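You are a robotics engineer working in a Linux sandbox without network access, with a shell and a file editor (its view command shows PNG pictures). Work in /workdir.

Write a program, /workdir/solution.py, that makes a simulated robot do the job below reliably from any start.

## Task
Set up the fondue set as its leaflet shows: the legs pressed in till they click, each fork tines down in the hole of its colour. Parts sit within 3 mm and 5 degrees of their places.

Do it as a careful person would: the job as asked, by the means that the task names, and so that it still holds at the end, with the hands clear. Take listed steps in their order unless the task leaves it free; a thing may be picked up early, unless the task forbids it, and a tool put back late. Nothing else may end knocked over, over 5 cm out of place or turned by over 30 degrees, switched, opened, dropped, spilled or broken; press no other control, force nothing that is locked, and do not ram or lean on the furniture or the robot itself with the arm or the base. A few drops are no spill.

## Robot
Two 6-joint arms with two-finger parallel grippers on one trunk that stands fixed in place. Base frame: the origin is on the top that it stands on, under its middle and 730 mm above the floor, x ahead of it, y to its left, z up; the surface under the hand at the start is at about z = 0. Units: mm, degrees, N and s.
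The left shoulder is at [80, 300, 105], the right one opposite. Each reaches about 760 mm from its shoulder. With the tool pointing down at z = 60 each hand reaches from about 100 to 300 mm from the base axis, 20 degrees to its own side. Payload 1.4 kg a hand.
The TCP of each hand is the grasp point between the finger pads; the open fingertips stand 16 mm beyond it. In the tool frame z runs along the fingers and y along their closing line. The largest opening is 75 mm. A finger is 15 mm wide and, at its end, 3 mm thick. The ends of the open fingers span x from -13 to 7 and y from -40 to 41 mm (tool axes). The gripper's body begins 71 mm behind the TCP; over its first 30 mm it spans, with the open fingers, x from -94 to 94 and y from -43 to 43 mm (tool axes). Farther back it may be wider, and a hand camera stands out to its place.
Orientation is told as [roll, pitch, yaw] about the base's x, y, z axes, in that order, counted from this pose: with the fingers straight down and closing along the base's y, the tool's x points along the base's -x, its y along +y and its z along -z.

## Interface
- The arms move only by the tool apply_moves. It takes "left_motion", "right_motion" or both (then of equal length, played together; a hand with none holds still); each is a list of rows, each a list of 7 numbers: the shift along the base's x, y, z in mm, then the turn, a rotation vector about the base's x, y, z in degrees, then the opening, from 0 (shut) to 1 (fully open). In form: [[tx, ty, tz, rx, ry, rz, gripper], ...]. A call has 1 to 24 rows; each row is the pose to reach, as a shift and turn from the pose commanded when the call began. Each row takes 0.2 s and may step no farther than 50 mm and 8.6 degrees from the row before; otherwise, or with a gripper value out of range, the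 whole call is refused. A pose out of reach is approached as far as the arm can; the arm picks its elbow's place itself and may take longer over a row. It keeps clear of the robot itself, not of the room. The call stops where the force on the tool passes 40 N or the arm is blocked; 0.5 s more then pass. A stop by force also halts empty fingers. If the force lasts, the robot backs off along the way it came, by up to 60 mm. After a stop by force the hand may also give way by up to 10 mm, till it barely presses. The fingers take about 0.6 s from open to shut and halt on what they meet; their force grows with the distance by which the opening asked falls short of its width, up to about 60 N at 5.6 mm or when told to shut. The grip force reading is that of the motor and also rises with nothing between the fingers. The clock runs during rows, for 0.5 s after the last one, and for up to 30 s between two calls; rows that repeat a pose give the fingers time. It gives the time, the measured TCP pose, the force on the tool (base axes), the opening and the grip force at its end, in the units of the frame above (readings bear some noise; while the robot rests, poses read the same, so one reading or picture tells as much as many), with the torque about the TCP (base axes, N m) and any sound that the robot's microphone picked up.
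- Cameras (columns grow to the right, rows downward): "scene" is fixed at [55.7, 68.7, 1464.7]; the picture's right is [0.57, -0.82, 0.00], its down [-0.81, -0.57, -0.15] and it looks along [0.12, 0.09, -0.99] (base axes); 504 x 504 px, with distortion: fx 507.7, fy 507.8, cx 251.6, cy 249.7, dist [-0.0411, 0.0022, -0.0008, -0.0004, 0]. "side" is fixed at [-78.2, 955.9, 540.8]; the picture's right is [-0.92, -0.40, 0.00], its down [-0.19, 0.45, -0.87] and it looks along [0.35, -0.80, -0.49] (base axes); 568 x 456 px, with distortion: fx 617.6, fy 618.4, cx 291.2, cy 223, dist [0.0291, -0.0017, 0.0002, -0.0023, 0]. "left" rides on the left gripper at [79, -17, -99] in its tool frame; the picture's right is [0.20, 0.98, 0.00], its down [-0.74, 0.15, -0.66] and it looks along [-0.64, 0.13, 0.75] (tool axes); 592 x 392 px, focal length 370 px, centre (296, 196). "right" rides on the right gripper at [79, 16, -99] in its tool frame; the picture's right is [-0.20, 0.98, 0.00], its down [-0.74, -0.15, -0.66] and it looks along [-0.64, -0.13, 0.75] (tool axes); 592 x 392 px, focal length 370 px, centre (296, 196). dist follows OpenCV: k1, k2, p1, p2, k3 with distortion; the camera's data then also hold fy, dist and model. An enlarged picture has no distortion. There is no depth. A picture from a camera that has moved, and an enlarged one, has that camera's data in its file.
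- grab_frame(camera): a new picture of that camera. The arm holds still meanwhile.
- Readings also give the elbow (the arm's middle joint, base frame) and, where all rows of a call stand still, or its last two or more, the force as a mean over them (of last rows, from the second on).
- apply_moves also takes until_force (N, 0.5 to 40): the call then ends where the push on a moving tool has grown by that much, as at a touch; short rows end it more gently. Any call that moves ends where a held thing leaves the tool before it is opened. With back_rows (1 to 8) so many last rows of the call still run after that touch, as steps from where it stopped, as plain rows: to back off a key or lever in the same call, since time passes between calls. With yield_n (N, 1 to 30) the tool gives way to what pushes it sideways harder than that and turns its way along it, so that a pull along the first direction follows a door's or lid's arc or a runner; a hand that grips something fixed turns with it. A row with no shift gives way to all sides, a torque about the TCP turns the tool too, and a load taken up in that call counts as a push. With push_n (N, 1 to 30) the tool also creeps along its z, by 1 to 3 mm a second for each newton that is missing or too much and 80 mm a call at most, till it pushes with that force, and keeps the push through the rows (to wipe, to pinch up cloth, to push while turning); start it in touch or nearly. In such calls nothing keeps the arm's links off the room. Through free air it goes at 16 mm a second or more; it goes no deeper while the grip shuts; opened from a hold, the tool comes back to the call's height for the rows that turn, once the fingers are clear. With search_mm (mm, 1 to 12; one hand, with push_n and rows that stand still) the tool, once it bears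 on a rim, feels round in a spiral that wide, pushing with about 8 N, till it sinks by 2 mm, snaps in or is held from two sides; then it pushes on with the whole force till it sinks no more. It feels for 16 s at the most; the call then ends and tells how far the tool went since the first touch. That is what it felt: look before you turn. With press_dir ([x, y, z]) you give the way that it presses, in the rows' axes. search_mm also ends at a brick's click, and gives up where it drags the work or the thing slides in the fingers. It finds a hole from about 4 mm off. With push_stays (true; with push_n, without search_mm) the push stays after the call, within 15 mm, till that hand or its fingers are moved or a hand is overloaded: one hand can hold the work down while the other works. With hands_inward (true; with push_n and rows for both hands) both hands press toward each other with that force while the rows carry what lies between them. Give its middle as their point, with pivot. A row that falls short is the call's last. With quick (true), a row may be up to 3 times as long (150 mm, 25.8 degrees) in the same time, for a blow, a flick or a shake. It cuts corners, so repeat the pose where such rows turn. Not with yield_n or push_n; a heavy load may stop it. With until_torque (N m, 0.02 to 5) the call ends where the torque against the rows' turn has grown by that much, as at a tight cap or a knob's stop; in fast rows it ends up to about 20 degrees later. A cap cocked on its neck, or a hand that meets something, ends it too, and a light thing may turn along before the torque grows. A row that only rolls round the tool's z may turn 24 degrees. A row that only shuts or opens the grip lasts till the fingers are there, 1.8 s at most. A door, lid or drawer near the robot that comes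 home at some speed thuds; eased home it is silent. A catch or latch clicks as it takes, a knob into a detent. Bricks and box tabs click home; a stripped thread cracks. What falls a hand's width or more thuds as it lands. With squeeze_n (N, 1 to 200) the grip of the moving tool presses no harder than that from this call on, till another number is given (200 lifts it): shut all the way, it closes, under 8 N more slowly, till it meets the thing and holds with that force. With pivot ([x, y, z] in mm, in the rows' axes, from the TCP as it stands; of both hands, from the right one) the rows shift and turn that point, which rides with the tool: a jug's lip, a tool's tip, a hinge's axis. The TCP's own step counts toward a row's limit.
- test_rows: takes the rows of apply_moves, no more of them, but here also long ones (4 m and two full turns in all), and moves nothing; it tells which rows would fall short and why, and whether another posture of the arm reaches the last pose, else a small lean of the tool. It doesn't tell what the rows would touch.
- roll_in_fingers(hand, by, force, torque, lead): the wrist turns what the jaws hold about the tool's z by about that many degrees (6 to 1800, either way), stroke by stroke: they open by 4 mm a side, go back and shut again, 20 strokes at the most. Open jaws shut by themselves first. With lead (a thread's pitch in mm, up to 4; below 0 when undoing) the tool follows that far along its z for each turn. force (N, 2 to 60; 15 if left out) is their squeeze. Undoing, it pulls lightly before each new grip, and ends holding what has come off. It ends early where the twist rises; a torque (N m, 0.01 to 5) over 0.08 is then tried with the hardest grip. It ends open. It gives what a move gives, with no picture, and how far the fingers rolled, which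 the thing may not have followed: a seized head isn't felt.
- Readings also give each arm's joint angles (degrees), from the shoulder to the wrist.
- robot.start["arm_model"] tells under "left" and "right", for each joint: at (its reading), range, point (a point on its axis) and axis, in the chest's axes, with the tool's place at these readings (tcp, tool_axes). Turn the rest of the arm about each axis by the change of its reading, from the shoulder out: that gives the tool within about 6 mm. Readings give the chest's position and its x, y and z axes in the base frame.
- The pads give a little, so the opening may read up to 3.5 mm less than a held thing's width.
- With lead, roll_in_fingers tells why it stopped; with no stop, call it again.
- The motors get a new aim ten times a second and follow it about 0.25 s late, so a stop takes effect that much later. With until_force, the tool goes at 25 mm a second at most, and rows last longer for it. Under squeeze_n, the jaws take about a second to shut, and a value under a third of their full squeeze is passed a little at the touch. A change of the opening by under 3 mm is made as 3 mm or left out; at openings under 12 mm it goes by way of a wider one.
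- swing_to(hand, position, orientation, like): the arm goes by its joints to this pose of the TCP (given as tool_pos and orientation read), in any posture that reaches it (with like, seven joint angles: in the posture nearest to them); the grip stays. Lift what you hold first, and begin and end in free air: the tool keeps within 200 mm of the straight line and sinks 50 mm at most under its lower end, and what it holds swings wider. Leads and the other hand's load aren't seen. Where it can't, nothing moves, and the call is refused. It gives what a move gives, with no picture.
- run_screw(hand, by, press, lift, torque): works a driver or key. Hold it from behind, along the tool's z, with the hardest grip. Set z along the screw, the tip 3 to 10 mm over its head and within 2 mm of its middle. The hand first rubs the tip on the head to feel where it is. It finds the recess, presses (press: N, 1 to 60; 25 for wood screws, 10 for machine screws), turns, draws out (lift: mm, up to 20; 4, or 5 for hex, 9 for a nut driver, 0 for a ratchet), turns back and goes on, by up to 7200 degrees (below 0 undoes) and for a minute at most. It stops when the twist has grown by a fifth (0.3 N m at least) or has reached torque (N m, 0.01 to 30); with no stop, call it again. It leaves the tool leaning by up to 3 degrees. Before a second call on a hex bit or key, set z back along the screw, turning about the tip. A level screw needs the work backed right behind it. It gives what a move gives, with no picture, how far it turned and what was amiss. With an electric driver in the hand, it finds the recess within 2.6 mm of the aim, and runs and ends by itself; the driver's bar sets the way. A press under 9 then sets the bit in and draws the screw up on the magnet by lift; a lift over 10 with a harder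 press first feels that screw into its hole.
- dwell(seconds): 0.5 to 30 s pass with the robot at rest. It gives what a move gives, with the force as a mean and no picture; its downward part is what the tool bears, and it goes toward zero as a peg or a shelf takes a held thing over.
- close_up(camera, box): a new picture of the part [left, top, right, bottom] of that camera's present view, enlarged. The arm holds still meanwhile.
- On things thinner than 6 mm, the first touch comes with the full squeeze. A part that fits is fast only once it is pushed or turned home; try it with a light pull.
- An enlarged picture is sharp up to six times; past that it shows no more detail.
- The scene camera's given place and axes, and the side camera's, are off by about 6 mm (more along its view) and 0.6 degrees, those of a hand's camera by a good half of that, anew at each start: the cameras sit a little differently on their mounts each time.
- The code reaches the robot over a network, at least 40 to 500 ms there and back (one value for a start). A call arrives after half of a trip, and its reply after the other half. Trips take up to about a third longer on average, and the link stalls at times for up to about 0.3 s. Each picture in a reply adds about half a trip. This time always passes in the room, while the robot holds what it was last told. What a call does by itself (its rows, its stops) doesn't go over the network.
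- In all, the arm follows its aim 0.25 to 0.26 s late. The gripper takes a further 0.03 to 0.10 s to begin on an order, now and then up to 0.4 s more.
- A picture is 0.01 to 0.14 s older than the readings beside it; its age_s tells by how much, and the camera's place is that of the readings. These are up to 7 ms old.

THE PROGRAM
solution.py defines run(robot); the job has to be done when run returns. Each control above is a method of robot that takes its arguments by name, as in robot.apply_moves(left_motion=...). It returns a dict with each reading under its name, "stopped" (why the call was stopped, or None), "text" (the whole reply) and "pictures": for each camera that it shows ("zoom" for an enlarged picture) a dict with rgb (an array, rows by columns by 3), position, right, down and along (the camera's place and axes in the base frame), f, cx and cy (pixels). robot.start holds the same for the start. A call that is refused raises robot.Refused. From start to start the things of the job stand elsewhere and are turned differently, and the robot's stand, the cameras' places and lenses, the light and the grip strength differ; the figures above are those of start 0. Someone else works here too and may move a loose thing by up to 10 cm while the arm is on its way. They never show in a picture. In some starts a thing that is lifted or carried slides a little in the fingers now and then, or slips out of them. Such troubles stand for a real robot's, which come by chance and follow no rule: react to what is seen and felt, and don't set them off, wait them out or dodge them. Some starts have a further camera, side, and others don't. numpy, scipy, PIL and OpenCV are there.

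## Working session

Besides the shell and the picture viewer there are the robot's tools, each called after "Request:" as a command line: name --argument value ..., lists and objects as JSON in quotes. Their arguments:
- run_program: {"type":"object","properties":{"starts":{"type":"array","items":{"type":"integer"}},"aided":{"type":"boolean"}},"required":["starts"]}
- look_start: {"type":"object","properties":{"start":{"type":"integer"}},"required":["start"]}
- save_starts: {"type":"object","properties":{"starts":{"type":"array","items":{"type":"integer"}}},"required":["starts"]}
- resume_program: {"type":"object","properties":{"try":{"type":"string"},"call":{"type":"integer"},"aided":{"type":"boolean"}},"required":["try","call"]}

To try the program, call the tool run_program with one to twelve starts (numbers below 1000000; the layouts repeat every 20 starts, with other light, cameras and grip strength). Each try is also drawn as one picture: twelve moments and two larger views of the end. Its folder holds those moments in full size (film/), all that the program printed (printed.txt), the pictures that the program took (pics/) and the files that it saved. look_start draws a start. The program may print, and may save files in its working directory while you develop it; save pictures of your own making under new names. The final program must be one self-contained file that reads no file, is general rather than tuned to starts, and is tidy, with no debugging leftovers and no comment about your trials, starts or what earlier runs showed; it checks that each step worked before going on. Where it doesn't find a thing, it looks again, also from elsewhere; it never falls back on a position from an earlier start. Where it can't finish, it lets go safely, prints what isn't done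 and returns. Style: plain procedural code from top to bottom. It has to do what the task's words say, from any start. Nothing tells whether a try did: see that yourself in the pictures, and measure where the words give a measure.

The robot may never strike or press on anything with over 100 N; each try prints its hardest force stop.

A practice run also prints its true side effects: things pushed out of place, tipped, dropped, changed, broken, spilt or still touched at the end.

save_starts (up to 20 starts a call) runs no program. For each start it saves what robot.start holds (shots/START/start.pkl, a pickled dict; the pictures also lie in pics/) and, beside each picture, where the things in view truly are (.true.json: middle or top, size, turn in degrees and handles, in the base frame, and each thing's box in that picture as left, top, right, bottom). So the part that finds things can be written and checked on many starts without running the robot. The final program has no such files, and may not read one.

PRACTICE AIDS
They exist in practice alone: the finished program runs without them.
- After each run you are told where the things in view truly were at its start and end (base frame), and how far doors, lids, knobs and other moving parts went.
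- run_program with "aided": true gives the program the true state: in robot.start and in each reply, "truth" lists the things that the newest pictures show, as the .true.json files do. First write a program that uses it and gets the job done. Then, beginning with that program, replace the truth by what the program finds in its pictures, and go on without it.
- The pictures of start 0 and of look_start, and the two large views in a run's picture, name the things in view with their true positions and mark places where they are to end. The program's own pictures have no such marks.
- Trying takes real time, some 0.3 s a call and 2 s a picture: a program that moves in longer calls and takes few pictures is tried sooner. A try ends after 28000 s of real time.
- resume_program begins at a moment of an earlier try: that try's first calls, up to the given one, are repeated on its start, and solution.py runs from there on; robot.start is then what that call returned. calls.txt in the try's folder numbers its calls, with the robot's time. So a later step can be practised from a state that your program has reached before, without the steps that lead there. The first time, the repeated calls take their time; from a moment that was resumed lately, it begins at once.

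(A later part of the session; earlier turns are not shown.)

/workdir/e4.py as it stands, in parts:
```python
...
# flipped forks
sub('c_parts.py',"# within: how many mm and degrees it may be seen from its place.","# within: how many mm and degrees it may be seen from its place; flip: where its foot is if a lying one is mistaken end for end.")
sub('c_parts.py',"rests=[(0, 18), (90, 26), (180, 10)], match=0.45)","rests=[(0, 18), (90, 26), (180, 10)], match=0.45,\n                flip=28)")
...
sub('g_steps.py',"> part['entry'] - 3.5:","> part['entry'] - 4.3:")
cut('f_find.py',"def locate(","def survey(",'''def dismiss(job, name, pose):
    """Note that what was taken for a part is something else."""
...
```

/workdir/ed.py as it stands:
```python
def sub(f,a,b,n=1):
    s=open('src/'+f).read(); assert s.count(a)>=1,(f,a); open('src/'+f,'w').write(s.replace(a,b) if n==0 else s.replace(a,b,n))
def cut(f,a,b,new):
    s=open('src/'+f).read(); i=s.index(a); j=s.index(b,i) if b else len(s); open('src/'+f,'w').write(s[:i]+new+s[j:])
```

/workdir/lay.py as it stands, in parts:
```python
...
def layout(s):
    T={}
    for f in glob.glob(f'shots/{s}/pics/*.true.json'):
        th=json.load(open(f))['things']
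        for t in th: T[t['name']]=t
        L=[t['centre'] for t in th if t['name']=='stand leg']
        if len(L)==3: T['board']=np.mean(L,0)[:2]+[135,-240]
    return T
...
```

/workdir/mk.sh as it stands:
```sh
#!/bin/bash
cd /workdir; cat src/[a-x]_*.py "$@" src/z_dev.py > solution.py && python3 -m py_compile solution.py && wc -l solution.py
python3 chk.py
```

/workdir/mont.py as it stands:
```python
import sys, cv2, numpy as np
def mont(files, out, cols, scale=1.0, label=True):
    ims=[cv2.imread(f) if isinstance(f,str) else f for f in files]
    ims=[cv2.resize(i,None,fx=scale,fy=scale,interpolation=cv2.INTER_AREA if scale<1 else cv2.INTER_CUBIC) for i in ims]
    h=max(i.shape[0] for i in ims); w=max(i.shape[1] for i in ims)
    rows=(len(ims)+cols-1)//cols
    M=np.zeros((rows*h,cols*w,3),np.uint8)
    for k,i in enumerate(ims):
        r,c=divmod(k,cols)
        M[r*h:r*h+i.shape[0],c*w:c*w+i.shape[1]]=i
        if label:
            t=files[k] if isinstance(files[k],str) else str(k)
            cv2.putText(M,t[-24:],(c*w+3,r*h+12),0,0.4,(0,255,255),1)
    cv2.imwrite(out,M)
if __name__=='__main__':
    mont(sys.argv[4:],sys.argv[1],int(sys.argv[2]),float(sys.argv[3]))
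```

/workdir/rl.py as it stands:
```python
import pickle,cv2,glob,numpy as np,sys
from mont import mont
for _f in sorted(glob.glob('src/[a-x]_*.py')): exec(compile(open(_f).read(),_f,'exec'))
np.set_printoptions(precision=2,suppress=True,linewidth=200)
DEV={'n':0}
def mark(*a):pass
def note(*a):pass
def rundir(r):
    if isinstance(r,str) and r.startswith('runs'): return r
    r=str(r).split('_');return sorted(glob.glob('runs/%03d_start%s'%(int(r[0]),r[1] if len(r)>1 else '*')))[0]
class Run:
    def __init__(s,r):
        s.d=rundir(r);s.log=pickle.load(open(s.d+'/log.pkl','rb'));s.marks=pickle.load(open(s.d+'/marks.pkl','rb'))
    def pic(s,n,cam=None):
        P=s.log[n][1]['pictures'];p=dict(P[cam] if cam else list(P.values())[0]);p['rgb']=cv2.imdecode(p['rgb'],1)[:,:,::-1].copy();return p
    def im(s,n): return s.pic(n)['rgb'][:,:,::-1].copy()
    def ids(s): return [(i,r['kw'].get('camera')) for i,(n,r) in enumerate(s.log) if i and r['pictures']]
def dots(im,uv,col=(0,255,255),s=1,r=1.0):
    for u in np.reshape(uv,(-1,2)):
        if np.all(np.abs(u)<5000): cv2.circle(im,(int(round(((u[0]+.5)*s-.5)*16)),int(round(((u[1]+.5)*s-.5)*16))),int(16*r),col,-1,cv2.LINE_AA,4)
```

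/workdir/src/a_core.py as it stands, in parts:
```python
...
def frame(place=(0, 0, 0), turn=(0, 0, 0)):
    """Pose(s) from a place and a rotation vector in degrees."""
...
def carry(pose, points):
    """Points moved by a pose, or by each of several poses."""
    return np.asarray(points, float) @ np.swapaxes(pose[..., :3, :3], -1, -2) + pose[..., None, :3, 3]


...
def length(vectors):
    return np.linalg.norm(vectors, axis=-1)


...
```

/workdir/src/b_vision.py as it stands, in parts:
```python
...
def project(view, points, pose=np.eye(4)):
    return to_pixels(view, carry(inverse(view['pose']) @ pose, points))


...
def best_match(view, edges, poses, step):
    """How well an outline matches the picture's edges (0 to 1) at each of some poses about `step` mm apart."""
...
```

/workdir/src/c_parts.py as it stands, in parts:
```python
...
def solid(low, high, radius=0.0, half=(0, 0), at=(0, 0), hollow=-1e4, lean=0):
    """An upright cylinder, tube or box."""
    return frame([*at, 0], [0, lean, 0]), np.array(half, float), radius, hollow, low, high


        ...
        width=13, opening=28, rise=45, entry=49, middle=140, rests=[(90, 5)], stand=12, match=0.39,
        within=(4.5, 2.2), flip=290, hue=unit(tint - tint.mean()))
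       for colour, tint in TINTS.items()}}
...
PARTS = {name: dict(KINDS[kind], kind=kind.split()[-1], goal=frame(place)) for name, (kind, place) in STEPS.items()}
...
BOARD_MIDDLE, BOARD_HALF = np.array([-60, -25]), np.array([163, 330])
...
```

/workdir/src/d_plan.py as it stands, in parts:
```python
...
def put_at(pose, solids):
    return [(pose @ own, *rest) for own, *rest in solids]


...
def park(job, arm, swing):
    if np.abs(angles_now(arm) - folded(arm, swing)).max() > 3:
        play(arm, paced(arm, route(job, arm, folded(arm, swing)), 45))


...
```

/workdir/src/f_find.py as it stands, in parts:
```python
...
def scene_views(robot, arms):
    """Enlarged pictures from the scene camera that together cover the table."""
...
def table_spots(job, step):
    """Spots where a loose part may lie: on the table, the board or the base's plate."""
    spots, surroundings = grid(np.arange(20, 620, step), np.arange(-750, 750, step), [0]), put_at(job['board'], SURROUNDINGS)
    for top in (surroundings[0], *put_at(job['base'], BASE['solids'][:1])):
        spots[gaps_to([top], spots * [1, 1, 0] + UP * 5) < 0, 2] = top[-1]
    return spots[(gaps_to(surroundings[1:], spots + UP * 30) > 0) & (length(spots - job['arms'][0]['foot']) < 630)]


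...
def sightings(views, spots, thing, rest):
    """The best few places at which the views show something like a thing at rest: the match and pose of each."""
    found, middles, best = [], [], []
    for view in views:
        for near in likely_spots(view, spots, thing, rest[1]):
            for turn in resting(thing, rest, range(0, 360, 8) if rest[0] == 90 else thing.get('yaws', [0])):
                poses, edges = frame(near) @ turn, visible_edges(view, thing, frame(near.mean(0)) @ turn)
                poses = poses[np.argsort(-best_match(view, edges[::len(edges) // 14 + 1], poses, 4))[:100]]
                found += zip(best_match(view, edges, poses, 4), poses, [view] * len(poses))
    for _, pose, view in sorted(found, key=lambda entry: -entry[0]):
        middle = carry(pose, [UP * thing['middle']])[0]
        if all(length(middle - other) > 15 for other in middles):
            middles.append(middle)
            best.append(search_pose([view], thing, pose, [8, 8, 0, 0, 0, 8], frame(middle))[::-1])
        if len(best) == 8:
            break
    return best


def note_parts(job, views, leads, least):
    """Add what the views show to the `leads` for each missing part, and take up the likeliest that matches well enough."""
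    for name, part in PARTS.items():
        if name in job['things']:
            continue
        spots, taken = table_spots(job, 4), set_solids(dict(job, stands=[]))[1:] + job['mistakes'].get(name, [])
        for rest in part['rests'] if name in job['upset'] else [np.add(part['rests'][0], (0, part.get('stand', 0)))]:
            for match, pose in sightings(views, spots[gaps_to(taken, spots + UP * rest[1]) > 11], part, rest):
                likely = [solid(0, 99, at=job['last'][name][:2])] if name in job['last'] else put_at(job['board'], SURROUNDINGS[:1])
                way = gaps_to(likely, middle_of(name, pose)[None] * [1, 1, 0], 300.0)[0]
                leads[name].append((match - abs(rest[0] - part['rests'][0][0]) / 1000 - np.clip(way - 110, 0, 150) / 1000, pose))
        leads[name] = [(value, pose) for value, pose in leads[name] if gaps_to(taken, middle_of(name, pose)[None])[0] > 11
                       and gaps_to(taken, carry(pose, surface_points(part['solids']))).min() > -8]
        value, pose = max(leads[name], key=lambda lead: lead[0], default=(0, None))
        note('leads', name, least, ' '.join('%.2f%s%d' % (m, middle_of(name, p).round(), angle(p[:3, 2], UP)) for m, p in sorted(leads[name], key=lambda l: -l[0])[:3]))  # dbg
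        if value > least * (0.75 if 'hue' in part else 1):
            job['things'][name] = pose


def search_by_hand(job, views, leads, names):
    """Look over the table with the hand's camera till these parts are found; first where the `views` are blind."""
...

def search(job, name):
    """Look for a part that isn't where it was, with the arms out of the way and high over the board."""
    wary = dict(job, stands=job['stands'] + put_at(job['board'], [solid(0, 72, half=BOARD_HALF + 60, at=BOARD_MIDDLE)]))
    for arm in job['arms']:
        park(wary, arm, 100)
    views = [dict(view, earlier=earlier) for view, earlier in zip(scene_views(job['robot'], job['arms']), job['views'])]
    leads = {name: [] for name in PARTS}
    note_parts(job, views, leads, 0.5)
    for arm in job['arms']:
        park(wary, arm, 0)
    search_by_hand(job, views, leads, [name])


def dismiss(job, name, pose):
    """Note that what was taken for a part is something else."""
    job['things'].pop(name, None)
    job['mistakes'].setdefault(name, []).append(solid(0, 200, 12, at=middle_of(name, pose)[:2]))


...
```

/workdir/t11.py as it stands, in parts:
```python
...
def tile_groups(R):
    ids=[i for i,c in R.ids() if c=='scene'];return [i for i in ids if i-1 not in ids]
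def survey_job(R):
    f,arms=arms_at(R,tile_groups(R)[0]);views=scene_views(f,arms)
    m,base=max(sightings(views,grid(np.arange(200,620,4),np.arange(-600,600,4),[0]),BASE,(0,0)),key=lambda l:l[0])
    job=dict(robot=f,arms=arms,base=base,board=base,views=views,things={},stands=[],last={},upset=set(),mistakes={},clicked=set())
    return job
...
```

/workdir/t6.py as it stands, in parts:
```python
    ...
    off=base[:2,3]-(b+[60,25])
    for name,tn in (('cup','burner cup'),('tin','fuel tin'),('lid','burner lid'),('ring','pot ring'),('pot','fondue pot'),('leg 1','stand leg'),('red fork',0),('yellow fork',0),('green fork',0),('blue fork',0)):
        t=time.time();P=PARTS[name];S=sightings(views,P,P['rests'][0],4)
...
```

```bash
cd /workdir && for f in runs/01[678]*/notes.txt; do grep -H "part .* fork" $f | awk '$6>0.27 && $6<0.55 {split($1,a,"/"); gsub(/notes.txt:/,"",a[3]); printf "%s%s %s%s %s q%s; ", substr(a[2],2,2) "_" substr(a[2],10), a[3], substr($3,1,1), $5, $6, $7}'; done | fold -w 220
```

```text
16_0[425] y2 0.35 q0.47; 16_0[455] y2 0.51 q0.80; 16_0[491] y2 0.34 q0.53; 16_0[521] y2 0.50 q0.71; 16_0[526] g2 0.49 q0.61; 16_0[650] b2 0.30 q0.47; 16_0[650] b2 0.52 q0.84; 16_21[458] r2 0.54 q0.59; 16_42[496] y2 0.39 
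q0.48; 16_42[577] g2 0.33 q0.41; 16_42[669] g2 0.34 q0.40; 16_42[708] g2 0.31 q0.38; 16_44[424] r2 0.49 q0.33; 16_44[519] y2 0.35 q0.45; 16_44[555] y2 0.39 q0.50; 16_44[557] y1 0.49 q0.28; 16_44[559] y1 0.47 q0.39; 16_44
[587] y2 0.51 q0.72; 16_44[607] y2 0.37 q0.48; 16_44[609] y1 0.40 q0.36; 16_44[611] y1 0.54 q0.33; 16_44[631] y2 0.37 q0.46; 16_44[633] y1 0.51 q0.40; 16_44[697] y2 0.33 q0.45; 16_44[701] y1 0.48 q0.33; 16_44[722] y2 0.3
8 q0.40; 16_44[727] g2 0.53 q0.71; 16_44[788] g2 0.44 q0.50; 16_44[846] g2 0.41 q0.46; 16_44[890] g2 0.40 q0.43; 16_44[915] g2 0.35 q0.50; 16_44[956] g2 0.35 q0.45; 16_44[982] g2 0.53 q0.63; 16_46[397] r2 0.37 q0.46; 16_
46[436] y2 0.54 q0.70; 16_46[537] y2 0.37 q0.54; 16_46[596] g2 0.51 q0.69; 16_46[663] g2 0.35 q0.46; 16_46[730] g2 0.35 q0.43; 16_46[734] g1 0.38 q0.25; 16_46[807] b2 0.43 q0.87; 16_46[837] b2 0.37 q0.45; 16_46[891] b2 0
.53 q0.73; 16_46[923] b2 0.36 q0.45; 16_46[944] b2 0.28 q0.33; 16_46[944] b2 0.50 q0.84; 16_46[982] b2 0.34 q0.40; 16_51[460] y2 0.29 q0.45; 16_51[594] g1 0.51 q0.40; 16_51[712] b2 0.37 q0.50; 16_51[712] b2 0.54 q0.72; 1
6_51[776] b2 0.53 q0.68; 16_57[337] r2 0.46 q0.52; 16_57[374] r2 0.46 q0.36; 16_57[445] r2 0.39 q0.45; 16_57[491] r2 0.46 q0.45; 16_57[579] y2 0.52 q0.78; 16_57[609] y2 0.38 q0.52; 16_57[653] y2 0.37 q0.53; 16_57[728] g2
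 0.34 q0.40; 16_57[826] g2 0.34 q0.53; 16_57[877] g2 0.33 q0.43; 16_57[977] b2 0.38 q0.39; 16_57[979] b1 0.52 q0.32; 16_57[981] b1 0.48 q0.34; 17_42[410] y2 0.45 q0.47; 17_42[495] g2 0.49 q0.55; 17_44[404] g2 0.49 q0.53;
 17_44[536] b2 0.52 q0.79; 17_5[403] y2 0.47 q0.87; 17_5[445] y2 0.49 q0.92; 17_5[544] b2 0.44 q0.50; 17_5[1724] b2 0.28 q0.27; 17_5[2133] b2 0.46 q0.30; 17_5[2137] b2 0.41 q0.22; 17_5[2141] b2 0.45 q0.31; 17_5[2145] b2 
0.45 q0.28; 17_5[2149] b2 0.48 q0.30; 17_5[2153] b2 0.47 q0.35; 17_5[2157] b2 0.49 q0.27; 17_5[2161] b2 0.46 q0.28; 17_5[2165] b2 0.47 q0.30; 17_51[713] b2 0.37 q0.38; 17_51[782] b2 0.54 q0.72; 17_57[408] y2 0.46 q0.50; 
17_57[483] g2 0.52 q0.60; 17_57[555] g2 0.45 q0.84; 17_57[599] g2 0.42 q0.44; 17_57[601] g1 0.53 q0.24; 17_57[603] g1 0.35 q0.23; 17_57[653] g2 0.46 q0.73; 17_57[723] b2 0.50 q0.50; 17_57[799] b2 0.38 q0.27; 17_57[804] b
2 0.39 q0.31; 17_57[808] b2 0.42 q0.55; 17_57[812] b2 0.41 q0.35; 17_57[816] b2 0.37 q0.32; 17_57[820] b2 0.35 q0.29; 17_57[824] b2 0.41 q0.23; 17_57[828] b2 0.40 q0.32; 17_57[832] b2 0.38 q0.29; 17_57[832] b2 0.36 q0.44
; 17_57[855] b2 0.39 q0.30; 17_57[859] b2 0.36 q0.33; 17_57[863] b2 0.37 q0.34; 17_57[867] b2 0.37 q0.28; 17_57[871] b2 0.37 q0.26; 17_57[875] b2 0.37 q0.36; 17_57[879] b2 0.34 q0.23; 18_57[275] r2 0.45 q0.57; 18_57[329]
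 r1 0.54 q0.41; 18_57[353] y2 0.51 q0.66; 18_57[353] y2 0.44 q0.46; 18_57[419] y1 0.49 q0.62; 18_57[428] g2 0.37 q0.42; 18_57[500] b2 0.54 q0.59; 18_57[500] b2 0.44 q0.53; 18_61[343] r2 0.36 q0.41; 18_61[416] y2 0.44 q0.
57; 18_61[496] g2 0.34 q0.42; 18_61[558] b2 0.42 q0.50; 18_61[612] b1 0.53 q0.59; 18_61[615] b1 0.52 q0.59; 18_61[618] b1 0.47 q0.59; 18_61[621] b1 0.49 q0.57; 18_61[624] b1 0.47 q0.53; 18_61[627] b1 0.50 q0.66; 18_61[63
0] b1 0.49 q0.47; 18_61[633] b1 0.49 q0.66; 18_61[636] b1 0.54 q0.72; 18_61[641] b2 0.54 q0.72; 18_63[364] r2 0.46 q0.55; 18_63[442] y2 0.49 q0.58; 18_63[487] g2 0.34 q0.44; 18_63[543] b2 0.43 q0.33; 18_63[580] b1 0.54 q
0.86; 18_63[583] b1 0.54 q0.88; 18_63[586] b1 0.53 q0.87; 18_63[589] b1 0.54 q0.86; 18_63[592] b1 0.54 q0.90; 18_67[268] r2 0.54 q0.58; 18_67[268] r2 0.41 q0.50; 18_67[334] y2 0.42 q0.45; 18_67[380] g2 0.54 q0.55; 18_67[
380] g2 0.37 q0.41; 18_67[440] b2 0.45 q0.42; 18_68[310] r2 0.44 q0.42; 18_68[358] r1 0.54 q0.44; 18_68[361] r1 0.54 q0.45; 18_68[364] r1 0.54 q0.38; 18_68[385] y2 0.44 q0.42; 18_68[457] g2 0.53 q0.54; 18_68[457] g2 0.38
 q0.50; 18_69[274] r2 0.38 q0.30; 18_69[278] r2 0.31 q0.16; 18_69[278] r2 0.29 q0.17; 18_69[278] r2 0.35 q0.26; 18_69[278] r2 0.35 q0.29; 18_69[300] r2 0.29 q0.14; 18_69[479] r2 0.28 q0.25; 18_70[432] r2 0.52 q0.56; 18_7
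0[432] r2 0.40 q0.37; 18_70[479] r1 0.54 q0.59; 18_70[491] r1 0.53 q0.58; 18_70[504] y2 0.33 q0.50; 18_70[506] y1 0.30 q0.36; 18_70[510] y2 0.31 q0.44; 18_70[510] y2 0.31 q0.26; 18_70[531] y2 0.48 q0.39; 18_70[659] b2 0.
48 q0.50; 18_70[702] b1 0.54 q0.90; 18_70[705] b1 0.53 q0.92; 18_70[708] b1 0.54 q0.92; 18_70[714] b1 0.51 q0.88; 18_70[720] b2 0.53 q0.76; 18_72[379] r2 0.45 q0.46; 18_72[443] y2 0.39 q0.25; 18_72[510] g2 0.48 q0.56; 18
_72[510] g2 0.36 q0.48; 18_72[575] b2 0.53 q0.51; 18_72[575] b2 0.43 q0.48; 
```

```bash
cd /workdir && cat > t19.py <<'E'
# offline: the survey's scene search for forks in many runs
from t11 import *
import time
rl.note=lambda *a:0
def truth0(R,g):
    T={}
    for k,r in R.log[:g+11]:
        for t in r.get('truth',[]): T[t['name']]=t
    return T
for d in sys.argv[1:]:
    R=Run(d);job=survey_job(R);T=truth0(R,tile_groups(R)[0]);out=[]
    for n in PARTS:
        if 'fork' not in n: job['things'][n]=frame([0,0,-500])
    b=[t for t in T.values() if 'base' in t['name']]
    leads={n:[] for n in PARTS};t0=time.time()
    note_parts(job,job['views'],leads,0.58)
    for n in PARTS:
        if 'fork' not in n: continue
        tr=[t for t in T.values() if n.split()[0] in t['name'] and 'fork' in t['name']]
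        L=sorted(leads[n],key=lambda l:-l[0])
        if not tr: out.append(n[0]+' notruth %.2f'%(L[0][0] if L else 0));continue
        c=np.array(tr[0]['centre'])
        ok=[(v,p) for v,p in L if length((carry(p,[[0,0,89]])[0]-c)[:2])<25]
        bad=[(v,p) for v,p in L if length((carry(p,[[0,0,89]])[0]-c)[:2])>=25]
        out.append('%s %.2f/%.2f%s'%(n[0],ok[0][0] if ok else 0,bad[0][0] if bad else 0,'' if ok and (not bad or ok[0][0]>bad[0][0]) else '!'))
    print(d,' '.join(out),'%ds'%(time.time()-t0),flush=True)
E
(python3 t19.py 18_57 18_61 18_63 18_67 17_5 17_21 16_0 > /tmp/o1 &  python3 t19.py 18_68 18_69 18_70 18_72 17_42 17_44 17_51 16_46 > /tmp/o2; wait); cat /tmp/o1 /tmp/o2
```

```text
18_57 r notruth 0.72 y notruth 0.67 g notruth 0.64 b notruth 0.73 9s
18_61 r notruth 0.28 y notruth 0.24 g notruth 0.00 b notruth 0.45 3s
18_63 r notruth 0.77 y notruth 0.67 g notruth 0.72 b notruth 0.76 6s
18_67 r notruth 0.61 y notruth 0.54 g notruth 0.49 b notruth 0.64 8s
17_5 r notruth 0.73 y notruth 0.38 g notruth 0.69 b notruth 0.61 9s
17_21 r notruth 0.32 y notruth 0.24 g notruth 0.00 b notruth 0.50 5s
16_0 r notruth 0.74 y notruth 0.57 g notruth 0.63 b notruth 0.72 8s
18_68 r notruth 0.75 y notruth 0.65 g notruth 0.62 b notruth 0.71 8s
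18_69 r notruth 0.40 y notruth 0.53 g notruth 0.60 b notruth 0.70 7s
18_70 r notruth 0.72 y notruth 0.45 g notruth 0.59 b notruth 0.72 5s
18_72 r notruth 0.73 y notruth 0.69 g notruth 0.65 b notruth 0.72 8s
17_42 r notruth 0.77 y notruth 0.69 g notruth 0.70 b notruth 0.73 9s
17_44 r notruth 0.75 y notruth 0.57 g notruth 0.65 b notruth 0.69 9s
17_51 r notruth 0.39 y notruth 0.23 g notruth 0.13 b notruth 0.18 7s
16_46 r notruth 0.81 y notruth 0.66 g notruth 0.66 b notruth 0.75 8s
```

```bash
cd /workdir && python3 - <<'E'
from rl import *
R=Run('18_69')
print([ (t['name'],t['centre'],t.get('yaw')) for t in R.log[0][1]['truth']])
E
cat lay.py | head -30
```

```text
[('burner cup', [211.0, 375.0, 24.0], -49.0), ('fuel tin', [220.0, 295.0, 25.0], -90.0), ('burner lid', [194.0, 174.0, 25.0], -22.0), ('pot ring', [425.0, 45.0, 16.0], -90.0), ('fondue pot', [365.0, 515.0, 41.0], 0.0), ('fondue fork', [261.0, 31.0, 27.0], -90.0), ('fondue fork', [261.0, 115.0, 27.0], -90.0), ('fondue fork', [261.0, -11.0, 27.0], -90.0), ('fondue fork', [261.0, 73.0, 27.0], -90.0), ('stand leg', [185.0, 580.0, 60.0], -90.0), ('stand leg', [185.0, 530.0, 60.0], -90.0), ('stand leg', [185.0, 480.0, 60.0], -90.0), ('fondue base', [384.0, 290.0, 45.0], -90.0), ('grey work board', [320.0, 290.0, 16.0], -90.0), ('teal t-shirt', [338.0, -161.0, 32.0], None), ('fondue set leaflet', [595.0, 290.0, 133.0], -90.0)]
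import json,glob,numpy as np,pickle
def layout(s):
    T={}
    for f in glob.glob(f'shots/{s}/pics/*.true.json'):
        th=json.load(open(f))['things']
        for t in th: T[t['name']]=t
        L=[t['centre'] for t in th if t['name']=='stand leg']
        if len(L)==3: T['board']=np.mean(L,0)[:2]+[135,-240]
    return T
if __name__=='__main__':
  for s in range(20):
    T=layout(s);b=T['board']+[64,0]; ax=np.array([60,300 if b[1]>0 else -300])
    print(s,b[:2],'fondue base' in T,' '.join('%s r%d az%d t%d|'%(n.split()[1],np.hypot(*(np.array(T[n]['centre'][:2])-ax)),np.degrees(np.arctan2(*(np.array(T[n]['centre'][:2])-ax)[::-1])),T[n]['tilt']) if n in T else 'NO '+n for n in ('burner cup','fuel tin','burner lid','pot ring','fondue pot')), T['fondue pot']['yaw'])
```

```bash
cd /workdir && python3 - <<'E'
s=open('t19.py').read()
s=s.replace("tr=[t for t in T.values() if n.split()[0] in t['name'] and 'fork' in t['name']]","tr=[t['centre'] for k,r in R.log[:tile_groups(R)[0]+11] for t in r.get('truth',[]) if 'fork' in t['name']]")
s=s.replace("c=np.array(tr[0]['centre'])","c=np.array(tr)[:,:2]+(job['base'][:2,3]-seat)")
s=s.replace("length((carry(p,[[0,0,89]])[0]-c)[:2])","length(carry(p,[[0,0,89]])[0,:2]-c).min()").replace("<25","<14").replace(">=25",">=14")
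s=s.replace("    b=[t for","    seat=np.round(layout(int(d.split('_')[1])%20)['board']/10)*10+[60,25]\n    b=[t for").replace("import time","import time\nfrom lay import layout")
open('t19.py','w').write(s)
E
cat > t19.sh <<'E'
(python3 t19.py 18_57 18_61 18_63 18_67 17_5 17_21 16_0 > /tmp/o1 &  python3 t19.py 18_68 18_69 18_70 18_72 17_42 17_44 17_51 16_46 > /tmp/o2; wait); cat /tmp/o1 /tmp/o2
E
bash t19.sh
python3 - <<'E'
from ed import *
sub('f_find.py',"""    found, middles, best = [], [], []
""","""    found, middles, best, step = [], [], [], thing.get('step', 4)
""")
sub('f_find.py',"poses, 4))[:100]]","poses, step))[:100]]")
sub('f_find.py',"best_match(view, edges, poses, 4), poses","best_match(view, edges, poses, step), poses")
sub('f_find.py',"if len(best) == 8:","if len(best) == 12:")
sub('f_find.py',"spots, taken = table_spots(job, 4),","spots, taken = table_spots(job, part.get('step', 4)),")
sub('c_parts.py',"flip=290, hue=","flip=290, step=2, hue=")
E
bash t19.sh
```

```text
18_57 r 0.72/0.37 y 0.67/0.43 g 0.64/0.28 b 0.73/0.51 6s
18_61 r 0.00/0.28! y 0.00/0.24! g 0.00/0.00! b 0.00/0.45! 3s
18_63 r 0.77/0.41 y 0.67/0.45 g 0.72/0.51 b 0.76/0.49 9s
18_67 r 0.61/0.29 y 0.54/0.41 g 0.49/0.33 b 0.64/0.51 10s
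17_5 r 0.73/0.53 y 0.00/0.38! g 0.69/0.26 b 0.55/0.61! 7s
17_21 r 0.00/0.32! y 0.00/0.24! g 0.00/0.00! b 0.00/0.50! 4s
16_0 r 0.74/0.31 y 0.57/0.37 g 0.63/0.48 b 0.72/0.53 6s
18_68 r 0.75/0.36 y 0.65/0.46 g 0.62/0.44 b 0.71/0.52 6s
18_69 r 0.00/0.40! y 0.53/0.38 g 0.60/0.43 b 0.70/0.49 7s
18_70 r 0.72/0.42 y 0.00/0.45! g 0.59/0.44 b 0.72/0.24 7s
18_72 r 0.73/0.40 y 0.69/0.45 g 0.65/0.52 b 0.72/0.32 9s
17_42 r 0.77/0.36 y 0.69/0.48 g 0.70/0.38 b 0.73/0.39 7s
17_44 r 0.75/0.30 y 0.57/0.35 g 0.65/0.35 b 0.69/0.32 6s
17_51 r 0.00/0.39! y 0.00/0.23! g 0.00/0.13! b 0.00/0.18! 7s
16_46 r 0.81/0.51 y 0.66/0.45 g 0.66/0.47 b 0.75/0.46 8s
18_57 r 0.72/0.45 y 0.67/0.43 g 0.63/0.37 b 0.73/0.45 15s
18_61 r 0.00/0.32! y 0.00/0.27! g 0.00/0.00! b 0.00/0.45! 7s
18_63 r 0.77/0.52 y 0.68/0.45 g 0.72/0.43 b 0.76/0.49 12s
18_67 r 0.61/0.37 y 0.54/0.41 g 0.49/0.34 b 0.64/0.51 14s
17_5 r 0.73/0.43 y 0.30/0.38! g 0.69/0.43 b 0.68/0.40 14s
17_21 r 0.00/0.32! y 0.00/0.24! g 0.00/0.00! b 0.00/0.48! 9s
16_0 r 0.74/0.57 y 0.57/0.37 g 0.63/0.48 b 0.72/0.50 10s
18_68 r 0.75/0.48 y 0.66/0.47 g 0.62/0.42 b 0.71/0.49 13s
18_69 r 0.72/0.47 y 0.53/0.37 g 0.60/0.43 b 0.70/0.49 11s
18_70 r 0.72/0.46 y 0.00/0.44! g 0.60/0.43 b 0.72/0.42 11s
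18_72 r 0.73/0.45 y 0.69/0.45 g 0.64/0.52 b 0.72/0.44 13s
17_42 r 0.78/0.46 y 0.68/0.44 g 0.70/0.41 b 0.73/0.39 14s
17_44 r 0.75/0.54 y 0.57/0.39 g 0.64/0.36 b 0.69/0.35 13s
17_51 r 0.00/0.43! y 0.00/0.23! g 0.00/0.13! b 0.00/0.21! 9s
16_46 r 0.81/0.50 y 0.66/0.44 g 0.66/0.47 b 0.75/0.39 12s
```

```bash
cd /workdir && cat > t20.py <<'E'
from t11 import *
from lay import layout
rl.note=lambda *a:0
ims=[]
for d in sys.argv[1:]:
    R=Run(d);job=survey_job(R);g=tile_groups(R)[0]
    seat=np.round(layout(int(d.split('_')[1])%20)['board']/10)*10+[60,25]
    tr=np.unique([t['centre'] for k,r in R.log[:g+11] for t in r.get('truth',[]) if 'fork' in t['name']],axis=0)
    tr[:,:2]+=job['base'][:2,3]-seat
    c=tr.mean(0);v=min(job['views'],key=lambda v:length(v['target']-c));p=project(v,c[None])[0]
    print(d,tr,v['id'])
    im=R.im(v['id']);x,y=np.clip(p.astype(int)-150,0,204)
    hue=PARTS['yellow fork']['hue'];hues=np.clip(128+100*np.log(v['rgb']+25)@hue,0,255).astype(np.uint8);m=cv2.subtract(hues,cv2.medianBlur(hues,51))
    ims+=[cv2.resize(a[y:y+300,x:x+300],None,fx=1.5,fy=1.5) for a in (im,cv2.cvtColor(np.clip(m*4.,0,255).astype(np.uint8),cv2.COLOR_GRAY2BGR)*v['clear'][...,None])]
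cv2.imwrite('v/a.png',np.vstack([np.hstack(ims[i:i+2]) for i in range(0,len(ims),2)]))
E
python3 t20.py 18_70 17_5
```

```text
18_70 [[248.91 -13.35  27.  ]
 [248.91  28.65  27.  ]
 [248.91  70.65  27.  ]
 [248.91 112.65  27.  ]] 0
17_5 [[246.63  -1.57  27.  ]
 [246.63  40.43  27.  ]
 [246.63  82.43  27.  ]
 [246.63 124.43  27.  ]] 0
```

View /workdir/v/a.png

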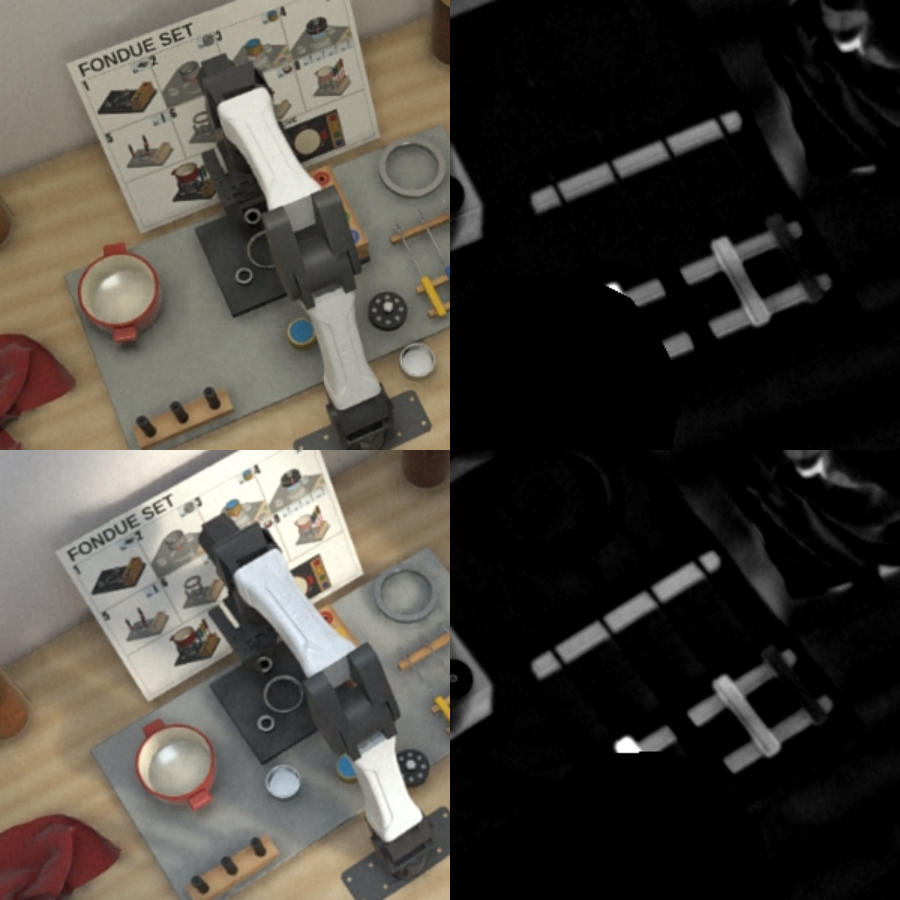

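```bash
cd /workdir && for r in 018_start61 017_start21 017_start51 018_start70 017_start5 018_start67; do echo == $r; grep "leads .* fork" runs/$r/notes.txt | head -14 | sed 's/  */ /g; s/\. / /g; s/\.\]90/]/g; s/leads //; s/ fork//' | cut -c1-110; done
```

```text
== 018_start61
[12] red 0.58 0.71[ 260 -429 27.]89 0.67[ 250 -430 27.]89 0.59[ 269 -429 27.]89
[12] yellow 0.58 0.58[ 260 -345 27.]89 0.52[ 250 -345 27.]89 0.48[ 271 -346 27.]89
[12] green 0.58 0.60[ 260 -472 27.]89 0.54[ 250 -471 27.]89 0.51[ 277 -471 27.]89
[12] blue 0.58 0.67[ 260 -387 27.]89 0.64[ 250 -388 27.]89 0.50[ 240 -387 27.]89
== 017_start21
[12] red 0.58 0.73[ 259 -422 27.]89 0.59[ 270 -422 27.]89 0.58[ 250 -422 27.]89
[12] yellow 0.58 0.57[ 260 -338 27.]89 0.47[ 269 -338 27.]89 0.43[ 252 -338 27.]89
[12] green 0.58 0.64[ 259 -465 27.]89 0.51[ 272 -465 27.]89 0.43[ 236 -465 27.]89
[12] blue 0.58 0.72[ 259 -380 27.]89 0.58[ 250 -380 27.]89 0.50[211 123 27.]89
== 017_start51
[12] red 0.58 0.73[ 266 -412 27.]89 0.57[ 274 -412 27.]89 0.54[ 255 -411 27.]89
[12] yellow 0.58 0.67[ 266 -330 27.]89 0.51[ 276 -330 27.]89 0.50[ 258 -330 27.]89
[12] green 0.58 0.64[ 265 -453 27.]89 0.52[ 272 -454 27.]89 0.45[ 251 -453 27.]89
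[12] blue 0.58 0.69[ 266 -371 27.]89 0.56[ 274 -371 27.]89 0.49[ 252 -371 27.]89
== 018_start70
[12] red 0.58 0.72[199 29 27.]89 0.60[192 29 27.]89 0.57[208 29 27.]89
[12] yellow 0.58 0.45[303 9 27.]89 0.41[304 95 27.]89 0.40[469 439 27.]89
[12] green 0.58 0.59[200 -13 27.]89 0.54[204 -14 27.]89 0.44[199 71 27.]89
[12] blue 0.58 0.72[198 70 27.]89 0.57[208 70 27.]89 0.49[184 71 27.]89
[522] yellow 0.50 0.28[213 33 27.]89 0.25[171 35 27.]89 0.22[304 29 27.]89
[527] yellow 0.56 0.62[199 111 27.]89 0.50[175 16 27.]89 0.49[209 111 27.]89
== 017_start5
[12] red 0.58 0.73[200 38 27.]89 0.53[190 38 27.]89 0.33[498 220 17.]89
[12] yellow 0.58 0.38[308 21 27.]89 0.34[306 112 27.]89 0.32[308 9 27.]89
[12] green 0.58 0.69[201 -5 27.]89 0.56[208 -4 27.]89 0.49[184 -4 27.]89
[12] blue 0.58 0.61[189 81 27.]89 0.55[204 80 27.]89 0.52[183 80 27.]89
[45] yellow 0.56 0.38[308 21 27.]89 0.34[306 112 27.]89 0.29[348 180 27.]89
[47] yellow 0.54 0.54[200 122 27.]89 0.42[208 122 27.]89 0.41[464 261 27.]89
[596] blue 0.50 0.46[376 178 15.]89 0.20[365 240 32.]89 0.17[408 175 15.]89
[616] blue 0.50 0.21[446 166 15.]89 0.16[368 240 32.]89 0.11[459 227 15.]89
[620] blue 0.56 0.55[398 238 32.]89 0.54[413 246 32.]89 0.39[482 282 5.]89
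[638] blue 0.50 0.21[446 166 15.]89 0.19[365 239 32.]89 0.08[462 227 15.]89
[642] blue 0.56 0.58[444 262 32.]89 0.53[456 270 15.]89 0.46[475 279 5.]89
[660] blue 0.50 0.32[343 178 15.]89 0.18[448 165 15.]89 0.09[459 228 15.]89
[664] blue 0.56 0.48[473 279 5.]89 0.38[485 284 5.]89 0.32[343 178 15.]89
[680] blue 0.50 0.31[343 176 15.]89 0.20[448 165 15.]89 0.15[437 176 15.]89
== 018_start67
[13] red 0.58 0.61[258 -64 27.]89 0.36[255 11 27.]89 0.29[498 490 27.]89
[13] yellow 0.58 0.54[259 20 27.]89 0.41[529 239 27.]89 0.40[528 216 27.]89
[13] green 0.58 0.49[ 258 -106 27.]89 0.42[ 266 -106 27.]89 0.33[ 237 -116 27.]89
[13] blue 0.58 0.64[258 -22 27.]89 0.51[209 476 27.]89 0.48[208 439 27.]89
```

```bash
cd /workdir && python3 - <<'E'
from ed import *
sub('f_find.py',"least * (0.75 if 'hue' in part else 1)","least * (0.9 if 'hue' in part else 1)")
cut('f_find.py',"def search(job, name):","def dismiss",'''def search(job, name, moved):
    """Look for a part that isn't where it was held to be, with the arms out of the way and high over the board.

    If it is thought to have `moved`, what has changed since the survey and lies near its last place comes first."""
    wary = dict(job, stands=job['stands'] + put_at(job['board'], [solid(0, 72, half=BOARD_HALF + 60, at=BOARD_MIDDLE)]))
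    for arm in job['arms']:
        park(wary, arm, 100)
    views, leads = scene_views(job['robot'], job['arms']), {name: [] for name in PARTS}
    if moved:
        views = [dict(view, earlier=earlier) for view, earlier in zip(views, job['views'])]
    else:
        job = dict(job, last={})
    note_parts(job, views, leads, 0.5)
    for arm in job['arms']:
        park(wary, arm, 0)
    search_by_hand(job, views, leads, [name])


''')
sub('f_find.py',"            search(job, name)\n","            search(job, name, moved=searches % 3 != 2)\n")
E
./mk.sh
```

```text
1639 solution.py
unused: []
```

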